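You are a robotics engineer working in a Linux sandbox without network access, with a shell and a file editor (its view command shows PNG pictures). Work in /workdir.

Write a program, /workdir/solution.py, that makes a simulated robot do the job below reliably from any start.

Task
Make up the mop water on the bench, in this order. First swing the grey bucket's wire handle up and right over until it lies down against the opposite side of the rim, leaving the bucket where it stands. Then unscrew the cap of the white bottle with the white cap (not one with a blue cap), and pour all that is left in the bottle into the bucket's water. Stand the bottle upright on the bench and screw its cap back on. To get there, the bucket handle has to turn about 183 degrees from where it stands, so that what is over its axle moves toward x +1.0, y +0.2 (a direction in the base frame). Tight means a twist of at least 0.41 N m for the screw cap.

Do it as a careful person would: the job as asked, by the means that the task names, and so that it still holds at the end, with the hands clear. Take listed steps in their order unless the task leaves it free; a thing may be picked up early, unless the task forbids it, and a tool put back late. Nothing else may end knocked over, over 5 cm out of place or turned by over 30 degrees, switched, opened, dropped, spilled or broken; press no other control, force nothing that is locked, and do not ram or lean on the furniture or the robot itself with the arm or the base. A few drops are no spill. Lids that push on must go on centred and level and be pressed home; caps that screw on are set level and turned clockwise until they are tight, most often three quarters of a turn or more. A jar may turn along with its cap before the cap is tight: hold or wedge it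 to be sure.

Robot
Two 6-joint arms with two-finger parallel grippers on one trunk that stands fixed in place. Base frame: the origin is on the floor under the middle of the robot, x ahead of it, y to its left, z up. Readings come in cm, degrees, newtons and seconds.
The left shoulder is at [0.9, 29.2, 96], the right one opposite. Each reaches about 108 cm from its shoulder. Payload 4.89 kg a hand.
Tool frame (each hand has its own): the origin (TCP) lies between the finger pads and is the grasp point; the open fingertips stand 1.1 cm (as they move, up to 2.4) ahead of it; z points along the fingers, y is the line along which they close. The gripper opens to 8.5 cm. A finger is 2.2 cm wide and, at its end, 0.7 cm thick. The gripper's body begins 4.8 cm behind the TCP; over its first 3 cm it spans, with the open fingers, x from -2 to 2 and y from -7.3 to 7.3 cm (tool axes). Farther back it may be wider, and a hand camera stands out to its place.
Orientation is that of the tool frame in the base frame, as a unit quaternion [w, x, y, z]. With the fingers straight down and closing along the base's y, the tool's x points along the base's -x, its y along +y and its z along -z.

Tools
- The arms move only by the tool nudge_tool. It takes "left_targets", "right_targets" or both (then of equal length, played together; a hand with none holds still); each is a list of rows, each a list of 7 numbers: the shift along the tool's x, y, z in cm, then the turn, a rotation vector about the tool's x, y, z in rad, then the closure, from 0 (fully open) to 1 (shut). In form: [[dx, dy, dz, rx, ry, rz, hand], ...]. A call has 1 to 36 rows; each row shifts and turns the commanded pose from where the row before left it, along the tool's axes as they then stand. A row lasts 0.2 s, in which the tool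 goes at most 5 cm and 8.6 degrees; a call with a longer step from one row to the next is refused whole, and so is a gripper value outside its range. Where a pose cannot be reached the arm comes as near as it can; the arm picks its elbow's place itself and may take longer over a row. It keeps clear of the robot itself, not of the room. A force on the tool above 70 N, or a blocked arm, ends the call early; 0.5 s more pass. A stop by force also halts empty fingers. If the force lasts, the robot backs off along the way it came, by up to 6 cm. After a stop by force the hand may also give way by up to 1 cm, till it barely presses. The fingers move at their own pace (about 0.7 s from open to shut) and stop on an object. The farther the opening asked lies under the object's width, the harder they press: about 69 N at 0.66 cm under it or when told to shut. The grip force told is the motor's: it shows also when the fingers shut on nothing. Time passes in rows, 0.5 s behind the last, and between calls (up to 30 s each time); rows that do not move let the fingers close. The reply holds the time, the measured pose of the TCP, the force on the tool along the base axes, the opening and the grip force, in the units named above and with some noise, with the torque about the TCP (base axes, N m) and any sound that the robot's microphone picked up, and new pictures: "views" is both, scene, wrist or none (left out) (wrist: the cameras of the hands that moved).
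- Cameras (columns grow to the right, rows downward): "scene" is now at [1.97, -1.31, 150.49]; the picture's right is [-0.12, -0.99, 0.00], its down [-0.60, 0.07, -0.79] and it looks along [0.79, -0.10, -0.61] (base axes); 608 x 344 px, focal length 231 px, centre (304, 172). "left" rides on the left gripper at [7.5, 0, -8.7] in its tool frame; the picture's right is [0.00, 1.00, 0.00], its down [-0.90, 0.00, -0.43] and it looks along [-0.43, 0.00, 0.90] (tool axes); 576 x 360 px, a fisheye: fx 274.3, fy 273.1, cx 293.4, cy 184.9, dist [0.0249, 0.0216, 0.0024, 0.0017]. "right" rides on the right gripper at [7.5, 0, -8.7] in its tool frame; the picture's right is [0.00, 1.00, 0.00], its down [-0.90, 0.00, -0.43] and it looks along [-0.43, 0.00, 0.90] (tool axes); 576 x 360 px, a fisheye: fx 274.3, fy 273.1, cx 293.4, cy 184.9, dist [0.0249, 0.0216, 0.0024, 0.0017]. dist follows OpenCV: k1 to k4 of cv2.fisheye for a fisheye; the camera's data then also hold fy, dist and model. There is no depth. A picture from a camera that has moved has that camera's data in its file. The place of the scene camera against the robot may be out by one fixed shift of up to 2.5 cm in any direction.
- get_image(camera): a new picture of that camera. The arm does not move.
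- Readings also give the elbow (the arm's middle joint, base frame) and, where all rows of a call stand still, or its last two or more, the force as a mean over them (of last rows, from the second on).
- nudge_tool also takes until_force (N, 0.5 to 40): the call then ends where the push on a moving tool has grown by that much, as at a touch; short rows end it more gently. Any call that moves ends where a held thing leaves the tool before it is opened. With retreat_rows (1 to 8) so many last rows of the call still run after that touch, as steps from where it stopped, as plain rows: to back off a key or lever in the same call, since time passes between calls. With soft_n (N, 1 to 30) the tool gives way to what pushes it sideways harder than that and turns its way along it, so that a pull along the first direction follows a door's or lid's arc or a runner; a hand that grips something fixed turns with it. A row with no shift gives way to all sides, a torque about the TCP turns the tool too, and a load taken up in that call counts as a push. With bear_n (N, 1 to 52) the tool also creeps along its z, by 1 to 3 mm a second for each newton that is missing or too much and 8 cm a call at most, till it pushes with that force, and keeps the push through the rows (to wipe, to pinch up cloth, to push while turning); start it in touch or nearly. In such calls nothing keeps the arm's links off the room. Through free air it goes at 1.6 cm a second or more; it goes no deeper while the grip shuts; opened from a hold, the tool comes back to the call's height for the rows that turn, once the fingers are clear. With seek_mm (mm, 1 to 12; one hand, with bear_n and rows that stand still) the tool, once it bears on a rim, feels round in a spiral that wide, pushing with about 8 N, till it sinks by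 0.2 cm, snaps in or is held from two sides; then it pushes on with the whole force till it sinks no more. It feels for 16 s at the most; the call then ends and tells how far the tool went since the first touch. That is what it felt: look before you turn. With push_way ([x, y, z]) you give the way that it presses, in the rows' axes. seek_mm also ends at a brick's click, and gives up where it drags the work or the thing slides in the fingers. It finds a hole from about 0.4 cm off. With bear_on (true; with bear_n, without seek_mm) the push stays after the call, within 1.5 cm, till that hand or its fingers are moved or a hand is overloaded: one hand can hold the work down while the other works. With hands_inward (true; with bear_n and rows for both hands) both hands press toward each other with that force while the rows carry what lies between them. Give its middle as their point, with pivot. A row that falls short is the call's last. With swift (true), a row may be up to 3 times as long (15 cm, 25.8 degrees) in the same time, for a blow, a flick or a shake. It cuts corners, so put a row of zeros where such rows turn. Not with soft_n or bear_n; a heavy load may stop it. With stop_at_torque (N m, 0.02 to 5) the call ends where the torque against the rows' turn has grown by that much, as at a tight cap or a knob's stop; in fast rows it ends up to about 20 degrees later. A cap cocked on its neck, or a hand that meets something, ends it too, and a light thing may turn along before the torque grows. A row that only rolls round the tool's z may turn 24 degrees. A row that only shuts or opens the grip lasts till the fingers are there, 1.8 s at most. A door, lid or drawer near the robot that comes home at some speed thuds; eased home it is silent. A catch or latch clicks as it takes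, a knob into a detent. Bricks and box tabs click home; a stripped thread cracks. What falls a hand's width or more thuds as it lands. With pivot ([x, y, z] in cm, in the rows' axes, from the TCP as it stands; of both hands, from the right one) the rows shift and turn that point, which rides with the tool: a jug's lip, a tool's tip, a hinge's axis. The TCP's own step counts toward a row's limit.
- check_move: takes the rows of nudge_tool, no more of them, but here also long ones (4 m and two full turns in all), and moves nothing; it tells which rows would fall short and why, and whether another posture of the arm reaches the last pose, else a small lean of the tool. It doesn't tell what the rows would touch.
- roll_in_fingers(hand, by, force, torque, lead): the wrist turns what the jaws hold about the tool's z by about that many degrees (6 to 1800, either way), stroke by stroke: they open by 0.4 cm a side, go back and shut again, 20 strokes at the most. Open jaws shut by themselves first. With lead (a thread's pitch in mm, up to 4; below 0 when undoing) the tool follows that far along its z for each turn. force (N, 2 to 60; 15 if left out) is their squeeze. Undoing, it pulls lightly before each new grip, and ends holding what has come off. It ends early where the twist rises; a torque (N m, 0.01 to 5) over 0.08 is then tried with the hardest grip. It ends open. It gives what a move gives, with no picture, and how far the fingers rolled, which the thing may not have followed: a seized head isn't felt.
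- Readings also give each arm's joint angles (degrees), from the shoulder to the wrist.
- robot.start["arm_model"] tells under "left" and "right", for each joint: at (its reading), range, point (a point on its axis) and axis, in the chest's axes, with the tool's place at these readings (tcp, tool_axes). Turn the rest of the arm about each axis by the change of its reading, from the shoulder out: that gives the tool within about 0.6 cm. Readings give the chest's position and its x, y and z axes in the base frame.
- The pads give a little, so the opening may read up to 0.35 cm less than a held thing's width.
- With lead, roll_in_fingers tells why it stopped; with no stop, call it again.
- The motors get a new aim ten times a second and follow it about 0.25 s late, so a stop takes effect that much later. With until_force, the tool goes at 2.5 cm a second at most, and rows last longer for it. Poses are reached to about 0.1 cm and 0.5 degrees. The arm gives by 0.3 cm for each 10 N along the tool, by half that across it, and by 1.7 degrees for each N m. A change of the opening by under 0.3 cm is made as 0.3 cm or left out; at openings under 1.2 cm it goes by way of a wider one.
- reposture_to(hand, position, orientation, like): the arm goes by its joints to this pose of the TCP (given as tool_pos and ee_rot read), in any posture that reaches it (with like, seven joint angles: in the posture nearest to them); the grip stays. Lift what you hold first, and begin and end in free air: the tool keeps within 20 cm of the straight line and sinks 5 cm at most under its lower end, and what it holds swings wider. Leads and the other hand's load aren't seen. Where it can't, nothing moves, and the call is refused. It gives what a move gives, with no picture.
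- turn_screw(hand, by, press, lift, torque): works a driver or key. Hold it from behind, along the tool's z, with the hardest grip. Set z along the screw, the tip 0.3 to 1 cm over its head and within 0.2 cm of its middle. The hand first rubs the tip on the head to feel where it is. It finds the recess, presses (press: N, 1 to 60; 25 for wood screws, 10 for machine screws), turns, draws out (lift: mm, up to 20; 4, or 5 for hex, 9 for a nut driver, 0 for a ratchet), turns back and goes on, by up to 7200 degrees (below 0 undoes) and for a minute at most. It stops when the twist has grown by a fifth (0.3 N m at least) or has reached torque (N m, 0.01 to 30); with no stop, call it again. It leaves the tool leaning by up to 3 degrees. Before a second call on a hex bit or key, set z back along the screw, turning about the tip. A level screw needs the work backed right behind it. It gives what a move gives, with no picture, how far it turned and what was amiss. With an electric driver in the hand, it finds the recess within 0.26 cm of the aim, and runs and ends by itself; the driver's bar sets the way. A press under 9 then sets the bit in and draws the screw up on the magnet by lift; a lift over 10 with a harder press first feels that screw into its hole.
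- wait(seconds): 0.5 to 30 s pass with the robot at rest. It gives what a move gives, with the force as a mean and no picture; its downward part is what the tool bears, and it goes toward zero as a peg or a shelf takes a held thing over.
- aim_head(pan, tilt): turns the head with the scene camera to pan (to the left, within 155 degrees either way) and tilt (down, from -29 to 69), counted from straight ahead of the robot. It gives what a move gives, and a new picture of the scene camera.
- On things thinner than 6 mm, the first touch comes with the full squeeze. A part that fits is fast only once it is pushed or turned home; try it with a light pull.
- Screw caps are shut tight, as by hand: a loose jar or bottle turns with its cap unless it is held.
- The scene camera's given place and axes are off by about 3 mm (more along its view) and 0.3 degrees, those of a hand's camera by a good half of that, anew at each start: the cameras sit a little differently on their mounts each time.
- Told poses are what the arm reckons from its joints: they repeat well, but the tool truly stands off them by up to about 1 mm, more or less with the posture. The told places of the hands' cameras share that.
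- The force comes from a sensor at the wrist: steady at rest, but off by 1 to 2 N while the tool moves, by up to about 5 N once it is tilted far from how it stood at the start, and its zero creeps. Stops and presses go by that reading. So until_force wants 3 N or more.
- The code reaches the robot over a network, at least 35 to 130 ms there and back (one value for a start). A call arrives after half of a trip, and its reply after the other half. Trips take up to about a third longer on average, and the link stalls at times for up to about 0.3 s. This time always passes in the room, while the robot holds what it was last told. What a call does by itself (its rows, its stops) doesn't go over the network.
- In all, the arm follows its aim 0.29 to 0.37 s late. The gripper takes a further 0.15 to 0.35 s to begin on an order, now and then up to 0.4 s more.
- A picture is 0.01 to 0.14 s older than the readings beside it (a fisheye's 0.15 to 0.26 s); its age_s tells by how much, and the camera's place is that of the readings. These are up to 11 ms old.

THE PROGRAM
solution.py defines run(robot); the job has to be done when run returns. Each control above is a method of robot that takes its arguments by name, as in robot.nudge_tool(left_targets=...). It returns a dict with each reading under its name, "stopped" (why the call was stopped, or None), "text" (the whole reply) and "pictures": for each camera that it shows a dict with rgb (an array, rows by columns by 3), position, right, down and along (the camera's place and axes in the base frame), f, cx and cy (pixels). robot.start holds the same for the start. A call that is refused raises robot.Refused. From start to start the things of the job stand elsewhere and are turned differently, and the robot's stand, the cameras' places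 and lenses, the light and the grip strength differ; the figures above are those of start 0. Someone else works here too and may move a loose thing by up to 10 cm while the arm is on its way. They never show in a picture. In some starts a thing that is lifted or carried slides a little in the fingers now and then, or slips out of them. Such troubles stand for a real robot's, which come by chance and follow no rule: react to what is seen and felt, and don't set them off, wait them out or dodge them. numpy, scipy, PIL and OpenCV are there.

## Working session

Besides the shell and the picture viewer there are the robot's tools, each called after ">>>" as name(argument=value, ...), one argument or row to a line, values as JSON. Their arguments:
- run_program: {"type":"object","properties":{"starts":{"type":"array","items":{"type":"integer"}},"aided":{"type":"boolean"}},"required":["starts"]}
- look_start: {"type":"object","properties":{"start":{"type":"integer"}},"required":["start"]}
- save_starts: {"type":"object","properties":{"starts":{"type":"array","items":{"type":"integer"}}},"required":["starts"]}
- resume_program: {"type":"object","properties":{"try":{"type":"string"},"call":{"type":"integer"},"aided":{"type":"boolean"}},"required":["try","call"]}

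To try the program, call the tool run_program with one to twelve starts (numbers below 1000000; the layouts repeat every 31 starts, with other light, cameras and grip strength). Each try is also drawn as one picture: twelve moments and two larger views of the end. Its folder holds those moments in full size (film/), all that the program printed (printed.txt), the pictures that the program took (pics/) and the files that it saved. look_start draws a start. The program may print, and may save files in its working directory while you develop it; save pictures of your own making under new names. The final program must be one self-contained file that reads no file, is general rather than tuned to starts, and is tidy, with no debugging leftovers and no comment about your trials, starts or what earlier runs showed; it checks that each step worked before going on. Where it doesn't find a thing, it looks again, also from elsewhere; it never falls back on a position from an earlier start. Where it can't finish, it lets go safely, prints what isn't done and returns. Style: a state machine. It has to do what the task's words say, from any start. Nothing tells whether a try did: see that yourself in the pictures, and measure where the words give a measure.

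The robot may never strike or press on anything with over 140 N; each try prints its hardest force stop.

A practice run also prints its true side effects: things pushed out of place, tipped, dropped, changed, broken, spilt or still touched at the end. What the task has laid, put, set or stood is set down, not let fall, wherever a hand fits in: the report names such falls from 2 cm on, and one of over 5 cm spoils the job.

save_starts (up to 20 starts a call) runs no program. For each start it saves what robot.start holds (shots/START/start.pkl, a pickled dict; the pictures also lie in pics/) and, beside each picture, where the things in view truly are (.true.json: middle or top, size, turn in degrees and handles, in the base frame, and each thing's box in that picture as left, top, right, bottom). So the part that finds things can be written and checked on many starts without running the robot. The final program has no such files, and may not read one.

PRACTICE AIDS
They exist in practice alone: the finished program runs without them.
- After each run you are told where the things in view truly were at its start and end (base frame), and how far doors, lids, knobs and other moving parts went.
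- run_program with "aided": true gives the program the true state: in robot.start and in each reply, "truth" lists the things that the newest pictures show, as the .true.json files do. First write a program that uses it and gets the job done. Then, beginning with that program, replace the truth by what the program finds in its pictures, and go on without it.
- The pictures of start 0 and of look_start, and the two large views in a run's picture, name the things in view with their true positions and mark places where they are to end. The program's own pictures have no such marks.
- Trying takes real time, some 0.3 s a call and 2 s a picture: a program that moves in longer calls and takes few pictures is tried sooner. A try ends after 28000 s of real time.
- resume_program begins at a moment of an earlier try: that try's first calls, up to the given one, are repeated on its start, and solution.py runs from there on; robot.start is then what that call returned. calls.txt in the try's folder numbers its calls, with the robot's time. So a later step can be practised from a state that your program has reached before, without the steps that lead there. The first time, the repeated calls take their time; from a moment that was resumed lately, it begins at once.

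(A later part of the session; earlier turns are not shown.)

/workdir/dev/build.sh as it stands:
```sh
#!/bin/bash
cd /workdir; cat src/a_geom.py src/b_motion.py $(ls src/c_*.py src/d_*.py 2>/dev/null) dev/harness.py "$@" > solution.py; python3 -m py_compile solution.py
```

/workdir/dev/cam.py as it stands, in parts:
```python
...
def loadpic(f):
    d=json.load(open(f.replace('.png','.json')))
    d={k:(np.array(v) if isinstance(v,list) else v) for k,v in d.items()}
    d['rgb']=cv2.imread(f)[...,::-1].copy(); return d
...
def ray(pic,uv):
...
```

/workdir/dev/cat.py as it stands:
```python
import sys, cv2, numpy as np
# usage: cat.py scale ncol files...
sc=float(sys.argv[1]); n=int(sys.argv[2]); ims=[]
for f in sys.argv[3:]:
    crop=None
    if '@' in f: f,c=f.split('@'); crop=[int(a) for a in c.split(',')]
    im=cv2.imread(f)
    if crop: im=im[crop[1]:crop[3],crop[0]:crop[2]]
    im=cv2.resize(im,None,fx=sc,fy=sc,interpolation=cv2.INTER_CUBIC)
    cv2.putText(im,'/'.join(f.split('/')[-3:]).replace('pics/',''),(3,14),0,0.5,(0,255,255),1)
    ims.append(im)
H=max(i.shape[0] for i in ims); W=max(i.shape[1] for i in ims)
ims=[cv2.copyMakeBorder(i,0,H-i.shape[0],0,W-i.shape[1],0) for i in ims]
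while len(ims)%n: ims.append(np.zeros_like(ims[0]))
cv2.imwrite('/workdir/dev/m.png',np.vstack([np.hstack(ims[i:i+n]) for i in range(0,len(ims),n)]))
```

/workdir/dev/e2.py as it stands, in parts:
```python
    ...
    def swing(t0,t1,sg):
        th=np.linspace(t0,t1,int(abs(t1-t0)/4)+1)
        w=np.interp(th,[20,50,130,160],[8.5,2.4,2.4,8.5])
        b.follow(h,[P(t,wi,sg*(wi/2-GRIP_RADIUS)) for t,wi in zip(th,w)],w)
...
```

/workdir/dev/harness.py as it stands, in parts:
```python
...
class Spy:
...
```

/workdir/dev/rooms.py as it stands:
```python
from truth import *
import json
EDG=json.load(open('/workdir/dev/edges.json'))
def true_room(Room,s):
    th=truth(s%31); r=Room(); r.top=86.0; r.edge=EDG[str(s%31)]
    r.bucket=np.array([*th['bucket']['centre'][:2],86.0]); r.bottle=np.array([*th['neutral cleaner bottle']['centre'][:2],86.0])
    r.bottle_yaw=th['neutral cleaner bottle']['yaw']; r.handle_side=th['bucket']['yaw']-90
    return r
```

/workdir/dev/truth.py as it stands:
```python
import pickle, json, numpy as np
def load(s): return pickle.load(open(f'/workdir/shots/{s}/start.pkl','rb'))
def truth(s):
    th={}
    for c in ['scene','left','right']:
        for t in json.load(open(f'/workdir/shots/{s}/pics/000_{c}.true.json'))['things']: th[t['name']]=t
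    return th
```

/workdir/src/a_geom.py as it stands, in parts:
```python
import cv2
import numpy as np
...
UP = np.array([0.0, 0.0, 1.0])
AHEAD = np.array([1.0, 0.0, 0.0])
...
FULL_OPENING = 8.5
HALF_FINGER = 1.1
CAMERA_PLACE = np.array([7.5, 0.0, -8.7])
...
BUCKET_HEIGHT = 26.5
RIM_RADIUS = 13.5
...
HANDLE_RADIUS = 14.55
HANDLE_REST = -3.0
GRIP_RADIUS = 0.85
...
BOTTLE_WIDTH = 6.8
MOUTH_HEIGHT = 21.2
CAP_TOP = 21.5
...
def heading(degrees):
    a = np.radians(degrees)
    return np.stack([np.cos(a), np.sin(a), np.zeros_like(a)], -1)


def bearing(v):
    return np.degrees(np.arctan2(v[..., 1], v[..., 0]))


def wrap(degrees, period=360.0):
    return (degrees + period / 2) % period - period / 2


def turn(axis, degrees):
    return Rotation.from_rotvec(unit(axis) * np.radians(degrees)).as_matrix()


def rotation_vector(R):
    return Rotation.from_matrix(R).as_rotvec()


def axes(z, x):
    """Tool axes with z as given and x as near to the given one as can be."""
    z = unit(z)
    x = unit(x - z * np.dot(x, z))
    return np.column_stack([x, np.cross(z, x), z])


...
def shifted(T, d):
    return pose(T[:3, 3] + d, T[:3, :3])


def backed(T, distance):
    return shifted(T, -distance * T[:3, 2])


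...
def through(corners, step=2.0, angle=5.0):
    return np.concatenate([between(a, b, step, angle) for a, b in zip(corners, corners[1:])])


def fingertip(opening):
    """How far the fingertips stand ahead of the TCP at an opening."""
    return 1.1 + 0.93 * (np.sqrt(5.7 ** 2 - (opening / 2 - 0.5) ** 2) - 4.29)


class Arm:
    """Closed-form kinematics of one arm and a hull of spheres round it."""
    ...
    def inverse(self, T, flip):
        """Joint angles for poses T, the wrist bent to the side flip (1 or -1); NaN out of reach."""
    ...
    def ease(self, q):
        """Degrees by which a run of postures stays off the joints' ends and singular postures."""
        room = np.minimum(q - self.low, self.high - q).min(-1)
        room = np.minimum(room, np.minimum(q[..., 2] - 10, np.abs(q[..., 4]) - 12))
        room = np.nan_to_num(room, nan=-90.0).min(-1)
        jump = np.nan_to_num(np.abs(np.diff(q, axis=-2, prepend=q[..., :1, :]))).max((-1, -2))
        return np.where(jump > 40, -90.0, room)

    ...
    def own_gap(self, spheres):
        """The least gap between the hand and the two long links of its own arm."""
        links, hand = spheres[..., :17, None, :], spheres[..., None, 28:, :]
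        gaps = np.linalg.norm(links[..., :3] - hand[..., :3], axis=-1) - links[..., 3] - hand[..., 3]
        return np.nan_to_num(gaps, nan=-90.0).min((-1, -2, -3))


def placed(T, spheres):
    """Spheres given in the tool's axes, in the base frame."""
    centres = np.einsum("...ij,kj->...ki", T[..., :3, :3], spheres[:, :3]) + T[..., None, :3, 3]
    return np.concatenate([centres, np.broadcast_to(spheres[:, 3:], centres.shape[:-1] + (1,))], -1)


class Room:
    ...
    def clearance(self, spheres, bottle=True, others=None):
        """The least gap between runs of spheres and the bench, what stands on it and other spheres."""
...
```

View /workdir/dev/m.png

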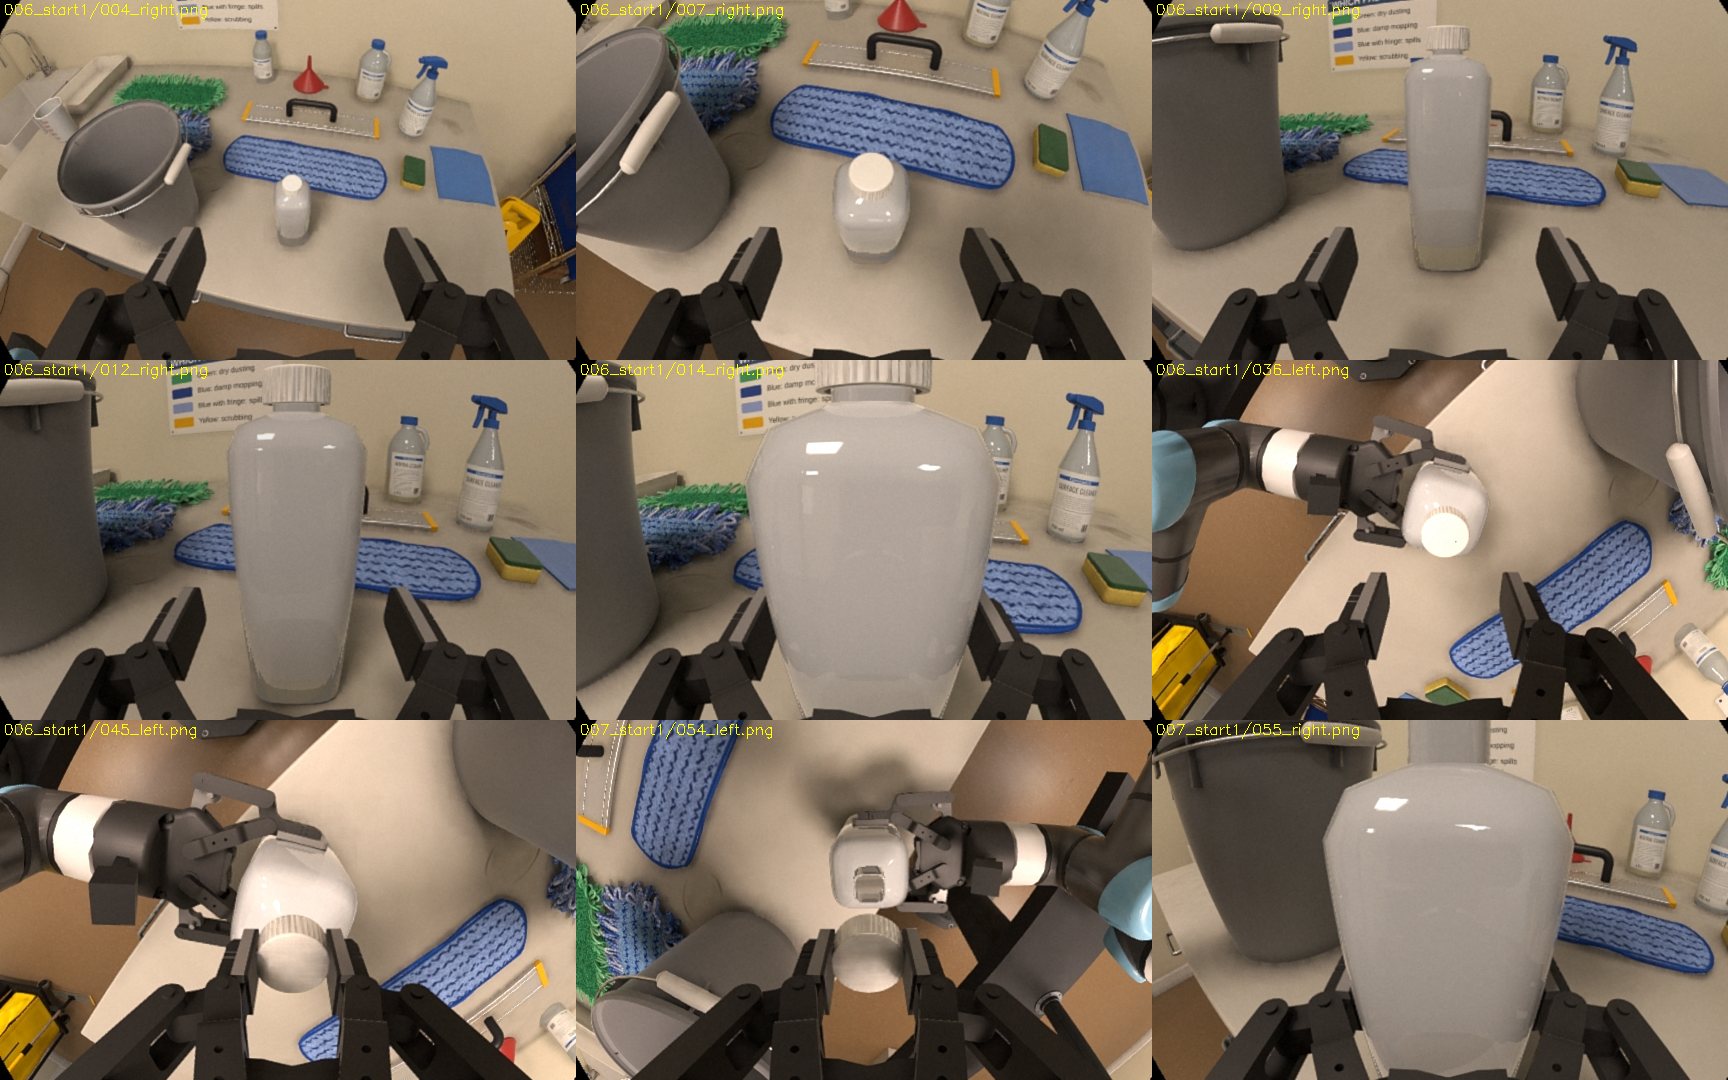

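```bash
cd /workdir; cat > src/b_motion.py <<'E'


class Trouble(Exception):
    """A step cannot be carried out as planned."""


class Body:
    """The robot's two hands: their readings, their aims and collision-checked travel."""

    OTHER = {"left": "right", "right": "left"}
    TRUNK = np.array([(0, 0, z, 13) for z in (105, 120, 135, 150)] + [(0, y, 84, 14) for y in range(-42, 43, 14)])

    def __init__(self, robot, room):
        self.robot, self.room, self.reading = robot, room, robot.start
        self.arm = {hand: Arm(robot.start, hand) for hand in self.OTHER}
        self.aim = {hand: self.pose(hand) for hand in self.OTHER}
        self.opening = {hand: FULL_OPENING for hand in self.OTHER}

    def pose(self, hand):
        w, *xyz = self.reading[hand + "_ee_rot"]
        return pose(self.reading[hand + "_tool_pos"], Rotation.from_quat([*xyz, w]).as_matrix())

    def joints(self, hand):
        return np.array(self.reading[hand + "_joint angles"])[Arm.JOINTS]

    def flip(self, hand):
        return np.sign(self.joints(hand)[4])

    def width(self, hand):
        return self.reading[hand + "_grip_width"]

    def force(self, hand):
        return np.array(self.reading[hand + "_force"])

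    def torque(self, hand):
        return np.array(self.reading[hand + "_wrist_torque"])

    def picture(self, camera):
        return View(self.robot.get_image(camera=camera)["pictures"][camera], self.width(camera))

    def rest(self, seconds):
        self.reading = self.robot.wait(seconds=seconds)

    def follow(self, hand, path, openings=None, **options):
        """Take the tool through poses, one row each. Tells why it stopped early, if it did."""
        openings = np.broadcast_to(self.opening[hand] if openings is None else openings, len(path))
        for first in range(0, len(path), 36):
            rows, T = [], self.aim[hand]
            for goal, opening in zip(path[first:first + 36], openings[first:]):
                step = np.linalg.inv(T) @ goal
                rows.append([*step[:3, 3].tolist(), *rotation_vector(step[:3, :3]).tolist(),
                             float(np.clip(1 - opening / FULL_OPENING, 0, 1))])
                T, self.opening[hand] = goal, opening
            self.reading = self.robot.nudge_tool(**{hand + "_targets": rows}, views="none", **options)
            stopped = self.reading["stopped"]
            if "out of reach" in self.reading["text"]:
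                stopped = stopped or "out of reach"
            self.aim[hand] = self.pose(hand) if stopped or "bear_n" in options else T
            if stopped:
                return stopped
        return None

    def move(self, hand, *corners, step=3.0, angle=7.0, **options):
        """Go straight from pose to pose. Tells why it stopped early, if it did."""
        return self.follow(hand, through([self.aim[hand], *corners], step, angle), **options)

    def go(self, hand, *corners, **options):
        """The same, where nothing should stop the hand."""
        stopped = self.move(hand, *corners, **options)
        if stopped:
            raise Trouble("the %s hand was stopped: %s" % (hand, stopped))

    def grip(self, hand, opening):
        self.follow(hand, [self.aim[hand]], opening)
        return self.width(hand)

    def roll(self, hand, **options):
        self.reading = self.robot.roll_in_fingers(hand=hand, **options)
        self.aim[hand] = self.pose(hand)
        self.opening[hand] = 0.0 if self.reading[hand + "_grip_force"] > 5 else self.width(hand)

    def hull(self, hand):
        return self.arm[hand].hull(self.joints(hand), self.width(hand))

    def gap(self, hand, q, opening=None, load=None, fingers=True, bottle=True, others=None):
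        """The least room round an arm, with its load, over runs of postures."""
        arm = self.arm[hand]
        spheres = arm.hull(q, self.width(hand) if opening is None else opening, fingers)
        own = arm.own_gap(spheres)
        if load is not None:
            spheres = np.concatenate([spheres, placed(arm.forward(q), load)], -2)
        others = np.concatenate([self.hull(self.OTHER[hand]) if others is None else others, self.TRUNK])
        return np.minimum(own + 2, self.room.clearance(spheres[..., 3:, :], bottle, others))

    def margin(self, hand, paths, flip=None, **options):
        """How easily the hand can follow runs of poses: room in cm, with 3 degrees of the joints counted as 1."""
        q = self.arm[hand].inverse(paths, flip or self.flip(hand))
        return np.minimum(self.arm[hand].ease(q) / 3, self.gap(hand, q, **options))

    def travel(self, hand, goal, **options):
        """Go through free air to a pose: by the joints, over a posture in between where that is needed."""
        arm, q0 = self.arm[hand], self.joints(hand)
        q1 = arm.inverse(goal, self.flip(hand))
        if arm.ease(q1[None]) < 0:
            raise Trouble("the %s hand cannot reach a pose" % hand)
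        wanted = min(4.0, self.gap(hand, np.array([q0, q1]), **options) - 0.5)
        s = np.linspace(0, 1, 15)[:, None]
        rng = np.random.default_rng(0)
        for spread in np.linspace(0, 45, 300):
            via = (q0 + q1) / 2 + rng.normal(size=6) * [1, 1, 1, 1, 1, 0] * spread
            q = np.concatenate([q0 + s * (via - q0), via + s[1:] * (q1 - via)])
            fine = arm.ease(q) > min(0, arm.ease(q0[None])) - 1 and (np.sign(q[:, 4]) == self.flip(hand)).all()
            if fine and self.gap(hand, q, **options) >= wanted:
                break
        else:
            raise Trouble("the %s hand finds no free way" % hand)
        path = np.concatenate([self._stride(arm, q0, via), self._stride(arm, via, q1)])
        self.go(hand, *path[:-1], goal, step=4.9, angle=8.4)

    def turn_wrist_over(self, hand, goal):
        """Go to a pose in free air with the wrist bent to its other side."""
        like = self.arm[hand].inverse(goal, -self.flip(hand))
        *xyz, w = Rotation.from_matrix(goal[:3, :3]).as_quat().tolist()
        self.reading = self.robot.reposture_to(hand=hand, position=goal[:3, 3].tolist(), orientation=[w, *xyz],
                                               like=np.insert(like, 2, 0).tolist())
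        self.aim[hand] = self.pose(hand)

    @staticmethod
    def _stride(arm, q0, q1):
        """Poses a row apart along a straight line of the joints."""
        T = arm.forward(q0 + np.linspace(0, 1, 21)[:, None] * (q1 - q0))
        shift = np.linalg.norm(np.diff(T[:, :3, 3], axis=0), axis=1).max()
        spin = np.linalg.norm(rotation_vector(T[:-1, :3, :3].transpose(0, 2, 1) @ T[1:, :3, :3]), axis=1).max()
        count = int(np.ceil(20 * max(shift / 3.8, np.degrees(spin) / 7.0, 1e-3)))
        return arm.forward(q0 + np.linspace(0, 1, count + 1)[1:, None] * (q1 - q0))
E
cat > src/d_plans.py <<'E'


HOLD_HEIGHT = 13.0
CAP_GRIP_HEIGHT = CAP_TOP + 0.6
LOOK_LIFT = 8.0
POUR_TILT = 166.0
NOBODY = np.zeros((0, 4))
BOTTLE_LOAD = np.array([(x, 0, 0, 4.2) for x in (-9.0, -5.5, -2.0, 2.0)] + [(6.5, 0, 0, 2.3)])


def looking(eye, target, flip):
    """The tool's pose that puts its camera at eye, with the target in the part of the picture that is free of fingers."""
    R = axes(np.subtract(target, eye), -flip * UP) @ turn([0, 1, 0], 14)
    return pose(eye - R @ CAMERA_PLACE, R)


def fork_path(room, lean, skew, roll):
    """Poses and openings that lift the handle's grip on one finger, cage it over the top and let it down on the other."""
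    out = heading(room.handle_side)
    axis, s = np.cross(UP, out), np.radians(skew)
    way = lambda angle: np.cos(np.radians(angle)) * out + np.sin(np.radians(angle)) * UP
    angles = np.linspace(HANDLE_REST, 184 - HANDLE_REST, 49)
    openings = np.interp(angles, [20, 50, 130, 160], [FULL_OPENING, 2.4, 2.4, FULL_OPENING])
    lifts = (openings / 2 - GRIP_RADIUS) * np.interp(angles, [60, 120], [1, -1]) - np.interp(angles, [HANDLE_REST, 10], [0.7, 0])
    path = []
    for angle, opening, lift in zip(angles, openings, lifts):
        slope = np.interp(angle, [0, 180], [lean, 180 - lean])
        z, y = -np.cos(s) * way(slope) - np.sin(s) * axis, roll * way(slope + 90)
        depth = (1.2 - HALF_FINGER * abs(np.sin(s))) / np.cos(s) - fingertip(opening)
        p = room.axle + HANDLE_RADIUS * way(angle) + 2 * np.sign(skew) * axis + depth * z + lift * roll * y
        path.append(pose(p, np.column_stack([np.cross(y, z), y, z])))
    return np.array(path), openings


def plan_swing(body, room):
    """The hand and the lean, skew and roll of its fingers that leave the most room for the swing."""
    best, choice = 0.0, None
    for hand, lean, skew, roll in product(body.arm, (45, 37), (0, -15, 15, -30, 30, -45, 45, -55, 55), (1, -1)):
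        path, openings = fork_path(room, lean, skew, roll)
        path = np.array([backed(path[0], 9), *path[::4], backed(path[-1], 9)])
        margin = body.margin(hand, path, opening=FULL_OPENING, fingers=False, others=NOBODY)
        score = min(margin, 1.0) + 0.1 * min(margin, 4.0) - 0.004 * abs(skew) - 0.01 * abs(lean - 45)
        if score > best:
            best, choice = score, (hand, lean, skew, roll)
    if choice is None:
        raise Trouble("no hand can swing the handle")
    return choice


def holding(foot, direction):
    """The right hand's pose round the standing bottle."""
    return pose(foot + HOLD_HEIGHT * UP, axes(heading(direction), UP))


def over(foot, height, direction):
    """The left hand's pose, fingers down, over the standing bottle."""
    return pose(foot + height * UP, axes(-UP, heading(direction)))


def plan_grasp(body, room):
    """The direction, square to two of the bottle's faces if that can be, from which the right hand takes it."""
    best, choice = 0.0, None
    for quarter, off in product(range(4), (0, -10, 10, -20, 20)):
        direction = room.bottle_yaw + 90 * quarter + off
        grasp = holding(room.bottle, direction)
        path = np.array([backed(grasp, 13), backed(grasp, 6), grasp, shifted(grasp, 3 * UP)])
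        margin = body.margin("right", path, opening=FULL_OPENING, bottle=False)
        score = min(margin, 1.5) + 0.1 * min(margin, 6.0) - 0.03 * abs(off)
        if score > best:
            best, choice = score, direction
    if choice is None:
        raise Trouble("the right hand cannot get at the bottle")
    return choice


def pour_path(room, direction, sense):
    """Poses that tip the bottle over to one side with its mouth above the middle of the bucket."""
    tilts = np.linspace(0, POUR_TILT, 57)
    heights = np.interp(tilts, [0, 30, 90, 135, POUR_TILT], [15.0, 15.0, 10.0, 12.0, 13.2])
    forward = heading(direction)
    path = []
    for tilt, height in zip(tilts, heights):
        R = axes(forward, UP) @ turn([0, 0, 1], sense * tilt)
        mouth = (MOUTH_HEIGHT - HOLD_HEIGHT) * R[:, 0] + sense * R[:, 1] + forward
        path.append(pose(room.bucket + (BUCKET_HEIGHT + height) * UP - mouth * [1, 1, 0], R))
    return np.array(path)


def carry_high(room, start, end):
    """The corners of the way from pose to pose above the bucket's rim."""
    level = room.top + BUCKET_HEIGHT + HOLD_HEIGHT + 2.0
    return [shifted(T, (level - T[2, 3]) * UP) for T in (start, end)]


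def plan_pour(body, room, stand):
    """The pouring path that the right hand reaches most easily from the bottle's place."""
    best, choice = 0.0, None
    for direction, sense in product(range(-15, 91, 15), (1, -1)):
        path = pour_path(room, direction, sense)
        way = through([shifted(stand, 3 * UP), *carry_high(room, stand, path[0])], 6, 15)
        margin = body.margin("right", np.concatenate([way, path[::4]]), opening=BOTTLE_WIDTH, load=BOTTLE_LOAD,
                             bottle=False, others=NOBODY)
        score = min(margin, 1.5) - 0.004 * abs(wrap(direction - bearing(stand[:3, 2]))) - 0.005 * np.linalg.norm((path[19] - stand)[:2, 3])
        if margin > 0.5 and score + 1 > best:
            best, choice = score + 1, path
    if choice is None:
        raise Trouble("the right hand cannot pour from there")
    return choice


def plan_stand(body, room, grasp):
    """A place near the bench's edge where both hands can work on the bottle, and the way there, low if that is free."""
    left, right = body.arm["left"], body.arm["right"]
    spots = np.array([(room.edge + depth, y, room.top) for depth in (7.5, 10, 13, 16) for y in range(-40, 50, 2)])
    spots = spots[np.linalg.norm(spots - room.bucket, axis=1) > RIM_RADIUS + 8.5]
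    round_cap = np.array([[over(spot, CAP_GRIP_HEIGHT + lift, 0) for lift in (0, LOOK_LIFT + 1)] for spot in spots])
    postures = left.inverse(round_cap, 1)
    postures[..., 5] = 0
    spots, postures = (a[left.ease(postures) > 8] for a in (spots, postures))
    options = []
    for spot, q in zip(spots, postures):
        turning = np.array([(*q[0, :5], roll) for roll in range(-180, 180, 30)])
        room_above = body.gap("left", turning, opening=5.0, bottle=False, others=NOBODY)
        stands = np.array([holding(spot, direction) for direction in range(0, 91, 15)])
        paths = np.array([[backed(T, 9), T, shifted(T, 10 * UP)] for T in stands])
        margins = body.margin("right", paths, opening=FULL_OPENING, bottle=False, others=left.hull(q[0], 5.0, False)[:28])
        for stand, margin in zip(stands, np.minimum(margins, room_above)):
            twist = abs(wrap(bearing(stand[:3, 2]) - bearing(grasp[:3, 2])))
            cost = np.linalg.norm((stand - grasp)[:3, 3]) + 0.05 * twist - 4 * min(margin, 4.0) - 0.3 * min(left.ease(q), 30)
            if margin > 2.0:
                options.append((cost, stand))
    for _, stand in sorted(options, key=lambda option: option[0])[:40]:
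        ends = shifted(grasp, 2 * UP), shifted(stand, 2 * UP)
        for corners in (ends, (ends[0], *carry_high(room, grasp, stand), ends[1])):
            if body.margin("right", through(corners, 3, 10), opening=BOTTLE_WIDTH, load=BOTTLE_LOAD, bottle=False) > 0.8:
                return stand, corners
    raise Trouble("there is no place where both hands reach the bottle")
E
sed -i 's/^import cv2$/from itertools import product\n\nimport cv2/' src/a_geom.py
cat > dev/p1.py <<'E'
import time,sys
for f in ('a_geom','b_motion','d_plans'): exec(open(f'/workdir/src/{f}.py').read())
from rooms import *
np.set_printoptions(precision=1,suppress=True,linewidth=200)
class Fake:
    def __init__(s,d): s.start=d
def setq(b,h,T,flip):
    q=b.arm[h].inverse(T,flip); b.reading=dict(b.reading); b.reading[h+'_joint angles']=np.insert(q,2,0); assert b.arm[h].ease(q[None])>0,(h,q)
for s in range(31):
    room=true_room(Room,s); b=Body(Fake(load(s)),room); t=time.time(); o=f'{s:2d} '
    try:
        c=plan_swing(b,room); path,_=fork_path(room,*c[1:]); o+=f"{str(c):24s} m={b.margin(c[0],path,opening=8.5,fingers=False,others=NOBODY):.1f} "
    except Trouble as e: o+=str(e)
    setq(b,'left',pose([35,45,135],axes(-UP,-AHEAD)),1); setq(b,'right',pose([45,-25,135],axes(np.array([1,0.2,-0.6]),UP)),-1)
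    try:
        d=plan_grasp(b,room); G=holding(room.bottle,d); o+=f'grasp {wrap(d):4.0f} off {wrap(d-room.bottle_yaw,90):3.0f} '
        S,cs=plan_stand(b,room,G); o+=f'stand {S[:2,3]} {bearing(S[:3,2]):.0f} n={len(cs)} dB={np.linalg.norm((S[:3,3]-room.bucket)[:2]):.0f} '
        P=plan_pour(b,room,S); o+=f'pour {bearing(P[0][:3,2]):.0f} x@90={P[30][:3,0]} m={b.margin("right",P,opening=6.8,load=BOTTLE_LOAD,bottle=False,others=NOBODY):.1f}'
    except Trouble as e: o+=str(e)
    print(o,f'{time.time()-t:.1f}s')
E
cd dev; python3 p1.py
```

```text
 0 ('left', 45, -45, 1)     m=1.4 grasp  -11 off   0 there is no place where both hands reach the bottle 0.5s
 1 ('left', 45, -15, 1)     m=1.5 grasp   13 off   0 stand [ 60.4 -10. ] 15 n=2 dB=26 pour 45 x@90=[-0.7  0.7  0. ] m=1.8 0.6s
 2 ('left', 45, -15, 1)     m=1.5 grasp   10 off   0 stand [63.4 -8. ] 15 n=2 dB=31 pour 60 x@90=[-0.9  0.5  0. ] m=1.8 0.5s
 3 no hand can swing the handlegrasp  -25 off   0 there is no place where both hands reach the bottle 0.5s
 4 ('left', 45, -15, 1)     m=1.5 grasp  -36 off   0 stand [ 60.4 -12. ] 0 n=2 dB=28 pour 45 x@90=[-0.7  0.7  0. ] m=1.8 0.5s
 5 ('left', 45, -15, 1)     m=1.5 grasp   21 off -10 stand [ 60.4 -12. ] 15 n=2 dB=28 pour 45 x@90=[-0.7  0.7  0. ] m=1.8 0.6s
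 6 ('left', 45, -15, 1)     m=1.5 grasp   25 off   0 stand [62.4 -6. ] 30 n=2 dB=27 pour 30 x@90=[-0.5  0.9  0. ] m=1.8 0.5s
 7 no hand can swing the handlegrasp  -11 off   0 stand [ 58.4 -14. ] 15 n=2 dB=24 pour 15 x@90=[-0.3  1.   0. ] m=1.8 0.6s
 8 no hand can swing the handlegrasp  -31 off  10 there is no place where both hands reach the bottle 0.5s
 9 ('left', 45, 0, 1)       m=1.1 grasp    8 off   0 stand [62.4 -8. ] 15 n=2 dB=31 pour 45 x@90=[-0.7  0.7  0. ] m=1.8 0.5s
10 no hand can swing the handlegrasp    8 off   0 stand [ 58.4 -14. ] 15 n=2 dB=29 pour 45 x@90=[-0.7  0.7  0. ] m=1.8 0.6s
11 ('left', 45, -30, 1)     m=1.5 grasp  -28 off   0 stand [63.4 -8. ] 15 n=2 dB=30 pour 60 x@90=[-0.9  0.5  0. ] m=1.8 0.6s
12 ('left', 45, -30, 1)     m=1.5 grasp  -24 off  10 stand [ 60.4 -12. ] 0 n=2 dB=25 pour 30 x@90=[-0.5  0.9  0. ] m=1.8 0.5s
13 ('left', 45, -30, 1)     m=1.5 grasp  -27 off  10 stand [ 58.4 -14. ] 0 n=2 dB=36 pour 60 x@90=[-0.9  0.5  0. ] m=1.5 0.6s
14 ('left', 45, -15, 1)     m=1.5 grasp  -15 off   0 stand [ 60.4 -12. ] 0 n=2 dB=28 pour 45 x@90=[-0.7  0.7  0. ] m=1.8 0.6s
15 no hand can swing the handlegrasp    0 off -20 stand [ 60.4 -12. ] 0 n=2 dB=31 pour 45 x@90=[-0.7  0.7  0. ] m=1.5 0.5s
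16 ('left', 45, -45, -1)    m=1.4 grasp  -26 off  10 there is no place where both hands reach the bottle 0.5s
17 ('left', 45, -30, 1)     m=1.5 grasp  -30 off   0 stand [ 62.4 -10. ] 15 n=2 dB=28 pour 45 x@90=[-0.7  0.7  0. ] m=1.8 0.5s
18 no hand can swing the handlegrasp   -9 off   0 stand [ 58.4 -14. ] 0 n=2 dB=34 pour 60 x@90=[-0.9  0.5  0. ] m=1.8 0.6s
19 ('left', 45, -15, 1)     m=1.5 grasp   11 off   0 stand [63.4 -8. ] 15 n=2 dB=30 pour 60 x@90=[-0.9  0.5  0. ] m=1.8 0.5s
20 no hand can swing the handlegrasp  -46 off  10 stand [ 58.4 -14. ] 0 n=2 dB=24 pour 30 x@90=[-0.5  0.9  0. ] m=1.8 0.6s
21 ('left', 45, -15, 1)     m=1.5 grasp  -39 off   0 stand [62.4 -8. ] 15 n=2 dB=29 pour 30 x@90=[-0.5  0.9  0. ] m=1.8 0.5s
22 no hand can swing the handlegrasp  -42 off  10 there is no place where both hands reach the bottle 0.4s
23 ('left', 45, -15, 1)     m=1.5 grasp   30 off   0 stand [ 60.4 -10. ] 30 n=2 dB=26 pour 45 x@90=[-0.7  0.7  0. ] m=1.8 0.6s
24 ('left', 45, -15, 1)     m=1.5 grasp   31 off   0 stand [63.4 -8. ] 30 n=2 dB=30 pour 60 x@90=[-0.9  0.5  0. ] m=1.8 0.5s
25 ('left', 37, -55, -1)    m=1.2 grasp  -29 off   0 there is no place where both hands reach the bottle 0.5s
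26 ('left', 45, -15, 1)     m=1.5 grasp  -35 off  10 stand [ 58.4 -14. ] 0 n=2 dB=32 pour 45 x@90=[-0.7  0.7  0. ] m=1.8 0.6s
27 no hand can swing the handlegrasp   36 off   0 there is no place where both hands reach the bottle 0.5s
28 ('left', 45, -15, 1)     m=1.5 grasp  -31 off   0 stand [ 60.4 -12. ] 0 n=2 dB=28 pour 45 x@90=[-0.7  0.7  0. ] m=1.8 0.6s
29 ('left', 45, -15, 1)     m=1.5 grasp   43 off   0 stand [62.4 -6. ] 45 n=2 dB=29 pour 45 x@90=[-0.7  0.7  0. ] m=1.8 0.5s
30 ('left', 45, 0, 1)       m=1.1 grasp  -17 off   0 stand [ 60.4 -12. ] 0 n=2 dB=35 pour 60 x@90=[-0.9  0.5  0. ] m=1.8 0.5s
```

```bash
cd /workdir/dev; cat k2.py | tail -32; cat > p2.py <<'E'
exec(open('p1.py').read().split('for s in range(31)')[0])
for s in [3,7,15]:
    room=true_room(Room,s); b=Body(Fake(load(s)),room)
    for h in ('left','right'):
      for roll in (1,-1):
        o=f'{s} {h} {roll:2d} '
        for sk in (-55,-45,-30,-15,0,15,30,45,55):
            path,_=fork_path(room,45,sk,roll); path=np.array([backed(path[0], 9), *path[::4], backed(path[-1], 9)])
            a=b.arm[h]; q=a.inverse(path,1); H=a.hull(q,8.5,False)
            o+=f'{a.ease(q):4.0f} {a.own_gap(H):4.0f} {room.clearance(H[:,3:]):5.1f} {room.clearance(H[:,3:],others=b.TRUNK):5.1f}|' if a.ease(q)>-90 else ' --- |'
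        print(o)
E
python3 p2.py
```

```text
exec(open('/workdir/src/a_geom.py').read())
from rooms import *
import itertools
d=load(1)
arms={h:Arm(d,h) for h in ('left','right')}
def fork(room,angle,lean,skew,roll,opening,lift,depth=1.2):
    u=heading(room.handle_side); a=np.cross(UP,u)
    way=lambda deg:np.cos(np.radians(deg))*u+np.sin(np.radians(deg))*UP
    s=np.radians(skew); n=way(lean+90)
    z=-(np.cos(s)*way(lean)+np.sin(s)*a); y=roll*n
    p=room.axle+HANDLE_RADIUS*way(angle)+((depth-HALF_FINGER*abs(np.sin(s)))/np.cos(s)-fingertip(opening))*z+lift*n
    return pose(p,np.column_stack([np.cross(y,z),y,z]))
th=np.linspace(-3,183,32)
for s in range(31):
    room=true_room(Room,s); res=[]
    for h,flip,roll,s0,s1,lean in itertools.product(arms,(1,-1),(1,-1),range(-60,61,20),range(-60,61,20),(45,)):
        if abs(s0-s1)>60: continue
        w=np.interp(th,[20,50,130,160],[8.5,2.4,2.4,8.5]); lift=np.interp(th,[80,100],[1,-1])*(w/2-GRIP_RADIUS)
        T=np.array([fork(room,t,np.interp(t,[-3,183],[lean,180-lean]),np.interp(t,[-3,183],[s0,s1]),roll,wi,l) for t,wi,l in zip(th,w,lift)])
        T=np.concatenate([[backed(T[0],8)],T,[backed(T[-1],8)]])
        q=arms[h].inverse(T,flip); e=arms[h].ease(q)
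        if e<3: continue
        c=room.clearance(arms[h].hull(q,8.5,fingers=False))
        res.append((h,flip,roll,s0,s1,round(float(e)),round(float(c),1)))
    good=[r for r in res if r[-1]>0.8]
    good.sort(key=lambda r:abs(r[3])+abs(r[4])+abs(r[3]-r[4])-min(r[5],25)*2)
    print(s,room.bucket[:2],room.handle_side,len(res),len(good),[r for r in good if r[0]=='left' and r[1]==1][:2],[r for r in good if r[0]=='right' and r[1]==1][:1],[r for r in good if r[1]==-1][:1])
3 left  1   14    5   0.5  -2.8|  20    6   1.5  -4.1|  21    5   1.5  -3.3| --- | --- | --- | --- | --- | --- |
3 left -1    8    7   0.6  -2.8|  20    6   1.5  -4.1|   6    5   1.5  -3.3| --- | --- | --- | --- | --- | --- |
3 right  1   15    4  -0.2  -7.5|  20    6   1.5 -10.6| --- | --- | --- | --- | --- | --- | --- |
3 right -1    4    7  -0.2  -7.5|  20    6   1.5 -10.6| --- | --- | --- | --- | --- | --- | --- |
7 left  1   16    4  -0.1  -1.0|  20    6   1.5  -2.0|  27    6   1.5  -3.3|  22    6   1.5  -3.7| --- | --- | --- | --- | --- |
7 left -1   -3    7  -0.1  -1.0|   0    7   1.5  -2.0| --- | --- | --- | --- | --- | --- | --- |
7 right  1   14    5   0.5 -12.7| --- | --- | --- | --- | --- | --- | --- | --- |
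7 right -1   14    5   0.9 -12.7| --- | --- | --- | --- | --- | --- | --- | --- |
15 left  1  --- | --- | --- | --- | --- | --- | --- | --- | --- |
15 left -1  --- | --- | --- | --- | --- | --- | --- | --- | --- |
15 right  1   12   10   0.5   0.2| --- | --- | --- | --- | --- | --- | --- | --- |
15 right -1   12   10   0.9   0.2| --- | --- | --- | --- | --- | --- | --- | --- |
```

```bash
cd /workdir; ls runs/005_start1 runs/005_start1/film; python3 dev/cat.py 1 2 $(ls runs/005_start1/film/*.png | sed -n '1p;6p;12p;13p;14p')
```

```text
runs/005_start1:
calls.txt
film
film.png
pics
printed.txt
solution.py

runs/005_start1/film:
00_0s.png
01_6s.png
02_6s.png
03_9s.png
04_16s.png
05_16s.png
06_21s.png
07_21s.png
08_23s.png
09_26s.png
10_26s.png
11_28s.png
```

View /workdir/dev/m.png

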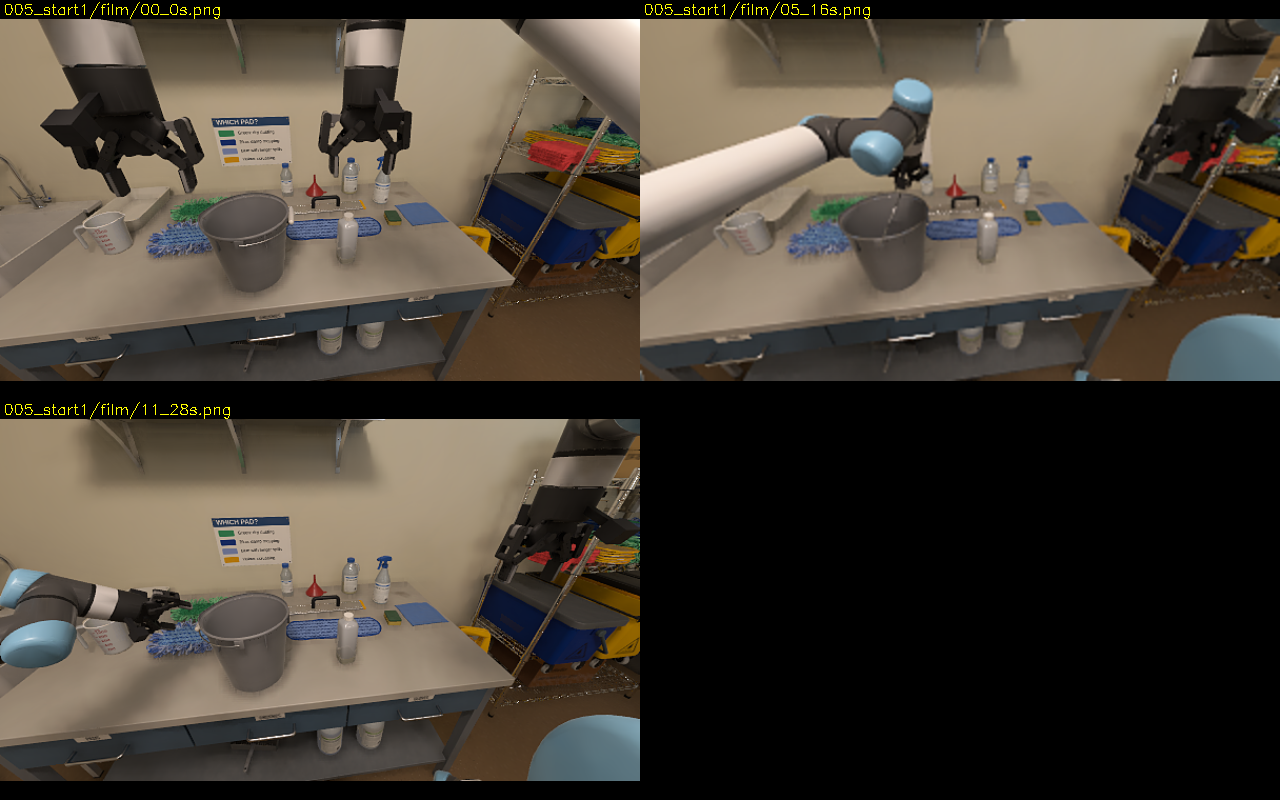

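```bash
cd /workdir; cat > src/c_view.py <<'E'


class View:
    def __init__(self, picture, opening):
        self.picture = picture
E
cat > dev/e7.py <<'E'
def run(robot):
    robot=Spy(robot); room=true_room(robot); b=Body(robot,room)
    b.travel('left',pose([35,45,135],axes(-UP,-AHEAD)))
    for eye in ([50,-35,135],[25,-62,135]):
        for fl in (1,-1):
            T=looking(np.array(eye,float),[0,0,122],fl)
            try:
                b.travel('right',T); b.picture('right'); break
            except Trouble as e: print(e)
    b.travel('right',pose([30,-55,135],axes(-UP,-AHEAD)))
    a=b.arm['left']
    for q2 in (10,30,50,65):
        q0=b.joints('left'); qs=[np.array([q1,q2,60,q2+60,90,0]) for q1 in range(40,120,4)]
        Ts=[b.aim['left']]+[a.forward(q) for q in qs]
        rows=[]
        for A,B in zip(Ts,Ts[1:]):
            st=np.linalg.inv(A)@B; rows.append([*st[:3,3].tolist(),*rotation_vector(st[:3,:3]).tolist(),0.0])
        r=robot._r.check_move(left_targets=rows); print(q2,r['text'][:900])
        H=a.hull(np.array(qs),8.5); print('   axis gap',[round(float((np.hypot(h[:,0],h[:,1])-h[:,3])[h[:,2]<160].min()),1) for h in H])
E
dev/build.sh dev/e7.py
```

```text
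(no output)
```

>>> run_program(
  starts=[1],
  aided=true,
)

```text
start 1: the program ran to its end; ended at 20 s after 10 calls; force stops 0; side effects: none; picture: runs/010_start1/film.png
truly, at the start (base frame, cm): bucket handle middle [66.0, 1.7, 109.8], turned to 93.0 degrees (shut 93.0, open -93.0); neutral cleaner bottle middle [67.4, -20.1, 96.6], turned -167.0 degrees; bucket middle [66.0, 15.0, 99.2], turned 0.0 degrees; screw cap middle [67.4, -20.1, 106.6], turned -167.0 degrees
truly, at the end (base frame, cm): bucket handle middle [66.0, 1.7, 109.8], turned to 93.0 degrees (shut 93.0, open -93.0); neutral cleaner bottle middle [67.4, -20.1, 96.6], turned -167.0 degrees; bucket middle [66.0, 15.0, 99.2], turned 0.0 degrees; pad bench top top [92.3, 10.0, 86.0], turned -90.0 degrees
truly, parts that move: bucket handle turns from 93 (shut) to -93 (open) degrees: 93 at the start, 93 to 93 on the way, 93 at the end
   #1 nudge_tool  t=2.3 Lx8 p=[35.0, 44.97, 135.02] F=[0.6, -0.9, 0.1] T=[0.14, 0.06, -0.01] w=8.51 g=0.1 q=[-33, -21, 0, 74, 53, 90, -33]
   #2 nudge_tool  t=8.2 Rx26 p=[40.92, -28.67, 137.9] F=[-1.0, 0.9, -2.0] T=[0.04, 0.09, -0.04] w=8.51 g=0.0 q=[-14, 18, 0, 39, -5, 71, -170]
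   #3 get_image {'camera': 'right'} t=None || taken
the right hand cannot reach a pose
   #4 nudge_tool  t=15.3 Rx31 p=[21.6, -53.59, 127.98] F=[0.7, 3.4, -3.6] T=[0.51, 0.07, 0.17] w=8.51 g=0.1 q=[-73, 2, 0, 91, 0, 95, 0]
   #5 get_image {'camera': 'right'} t=None || taken
   #6 nudge_tool  t=19.7 Rx18 p=[30.01, -55.06, 134.97] F=[-0.2, 0.5, 0.3] T=[-0.08, -0.03, -0.01] w=8.51 g=0.0 q=[-58, -24, 0, 75, 52, 90, -58]
10 left hand would fall short: row 6, 7, 8, 9, 10, 11, 12, 13, 14, 15, 16, 17, 18, 19, 20 (row 6: the arm would meet the other arm; short by 3.2 cm and 3.0 degrees; no clear posture reaches the last pose from here; it does with the tool turned by [-7.0, -13.0, 0.0] degrees about the base axes)
   axis gap [17.4, 17.8, 18.4, 16.1, 13.1, 10.2, 7.3, 4.3, 1.3, -1.6, -3.9, -1.8, -2.3, -1.9, -2.8, -2.5, -2.4, 0.1, 3.0, 5.9]
30 left hand would fall short: row 7, 8, 9, 10, 11, 12, 13, 14, 15, 16, 17, 18, 19, 20 (row 7: the arm would meet the other arm; short by 4.3 cm and 3.0 degrees; no clear posture reaches the last pose from here; it does with the tool turned by [-7.0, -13.0, 0.0] degrees about the base axes)
   axis gap [12.3, 10.9, 9.9, 9.0, 8.5, 8.4, 8.6, 9.2, 10.1, 11.3, 8.4, 5.6, 2.7, -0.1, -2.6, -2.7, -0.3, 2.5, 5.4, 8.2]
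50 left hand would fall short: row 7, 8, 9, 10, 11, 12, 13, 14, 15, 16, 17, 18, 19, 20 (row 7: the arm would meet the other arm; short by 4.1 cm and 3.0 degrees; no clear posture reaches the last pose from here; it does with the tool turned by [-7.0, -13.0, 0.0] degrees about the base axes)
   axis gap [14.8, 12.2, 9.7, 7.2, 4.7, 2.4, 0.5, -0.8, -1.0, 0.0, 1.3, 2.0, 2.5, -0.2, -3.1, -3.3, -0.5, 2.5, 5.4, 8.3]
65 left hand would fall short: row 7, 8, 9, 10, 11, 12, 13, 14, 15, 16, 17, 18, 19, 20 (row 7: the arm would meet the other arm; short by 1.7 cm and 1.0 degrees; no clear posture reaches the last pose from here; it does with the tool turned by [-7.0, -13.0, 0.0] degrees about the base axes)
   axis gap [16.1, 14.5, 12.5, 9.6, 6.7, 3.7, 0.8, -2.1, -5.1, -5.5, -4.7, -3.6, -3.4, -1.4, -3.2, -3.4, -1.1, 1.2, 3.7, 6.3]
```

```bash
cd /workdir; python3 dev/cat.py 1.5 2 runs/010_start1/pics/00[1-9]_right.png
```

```text
(no output)
```

View /workdir/dev/m.png

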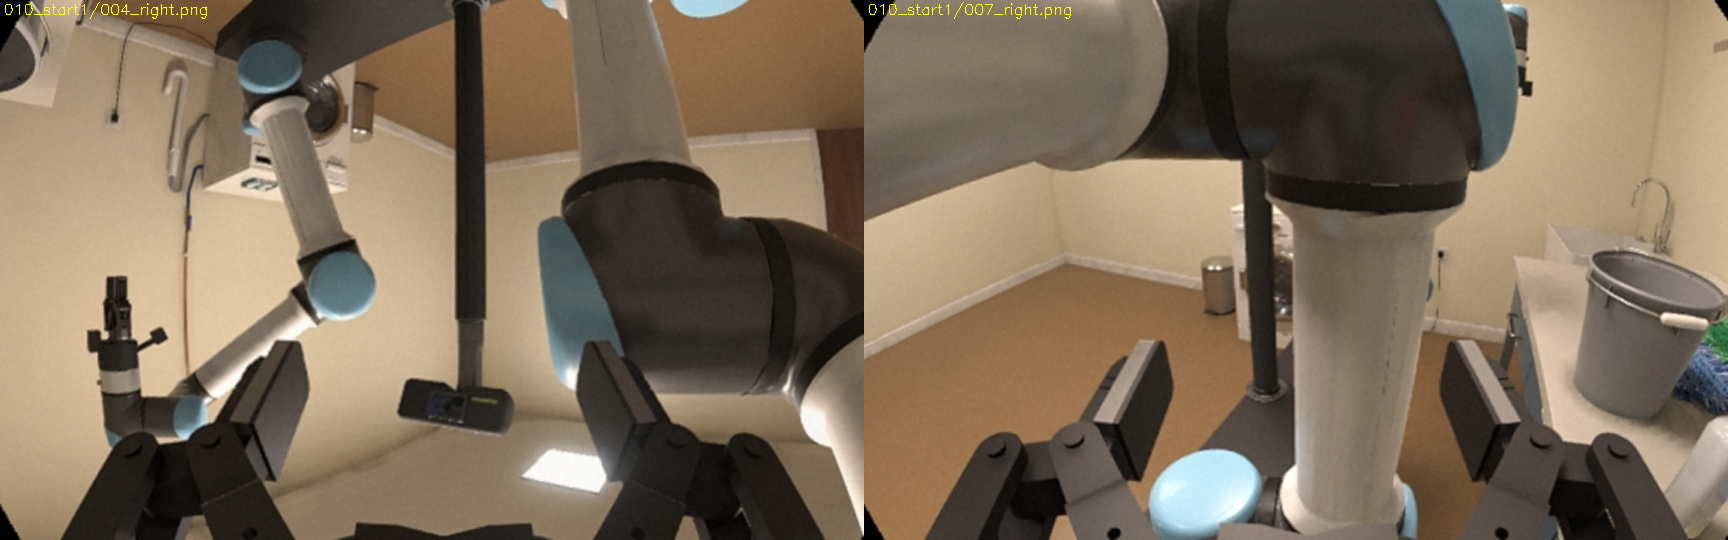

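```bash
cd /workdir/dev; cat > t1.py <<'E'
from cam import *
A=loadpic('/workdir/runs/010_start1/pics/004_right.png'); B=loadpic('/workdir/runs/010_start1/pics/007_right.png')
def tri(p,u,q,v):
    a,b=ray(p,u),ray(q,v); M=sum(np.eye(3)-np.outer(d,d) for d in (a,b)); r=sum((np.eye(3)-np.outer(d,d))@c['position'] for d,c in ((a,p),(b,q))); return np.linalg.solve(M,r)
P=tri(A,[469/1.5,3/1.5],B,[(1266-864)/1.5,393/1.5]); print(P)
for uv in ([456,200],[485,200],[398,405],[514,410],[470,320],[455,435]):
    d=ray(A,np.array(uv)/1.5); t=np.linalg.norm((P-A['position'])[:2])/np.linalg.norm(d[:2]); print(uv,A['position']+t*d)
H=np.array([35,45,135.])
for uv in ([88,342],[88,332],[88,352],[166,332],[118,277],[118,380]):
    d=ray(A,np.array(uv)/1.5); t=np.linalg.norm((H-A['position'])[:2])/np.linalg.norm(d[:2]); print(uv,A['position']+t*d-H)
E
python3 t1.py
```

```text
[-8.24459488 -0.90467185 80.35449769]
[456, 200] [ -6.71946947   1.57406199 121.17697256]
[485, 200] [ -9.18967098  -2.57120124 121.19493269]
[398, 405] [ -0.92957446   9.27815361 155.71615513]
[514, 410] [-11.4706574   -7.12946256 156.45712886]
[470, 320] [ -7.94877714  -0.4047839  141.1503686 ]
[455, 435] [ -6.72849882   1.56006735 161.2106945 ]
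[88, 342] [ 4.97414935  0.77728886 10.60187187]
[88, 332] [4.88748123 0.76642967 8.86707445]
[88, 352] [ 5.07884787  0.79028136 12.34309101]
[166, 332] [-9.08793328 -2.25685318  9.28478885]
[118, 277] [-0.60566866 -0.11629261 -0.66908954]
[118, 380] [ 0.10483651  0.01964718 17.65692837]
```

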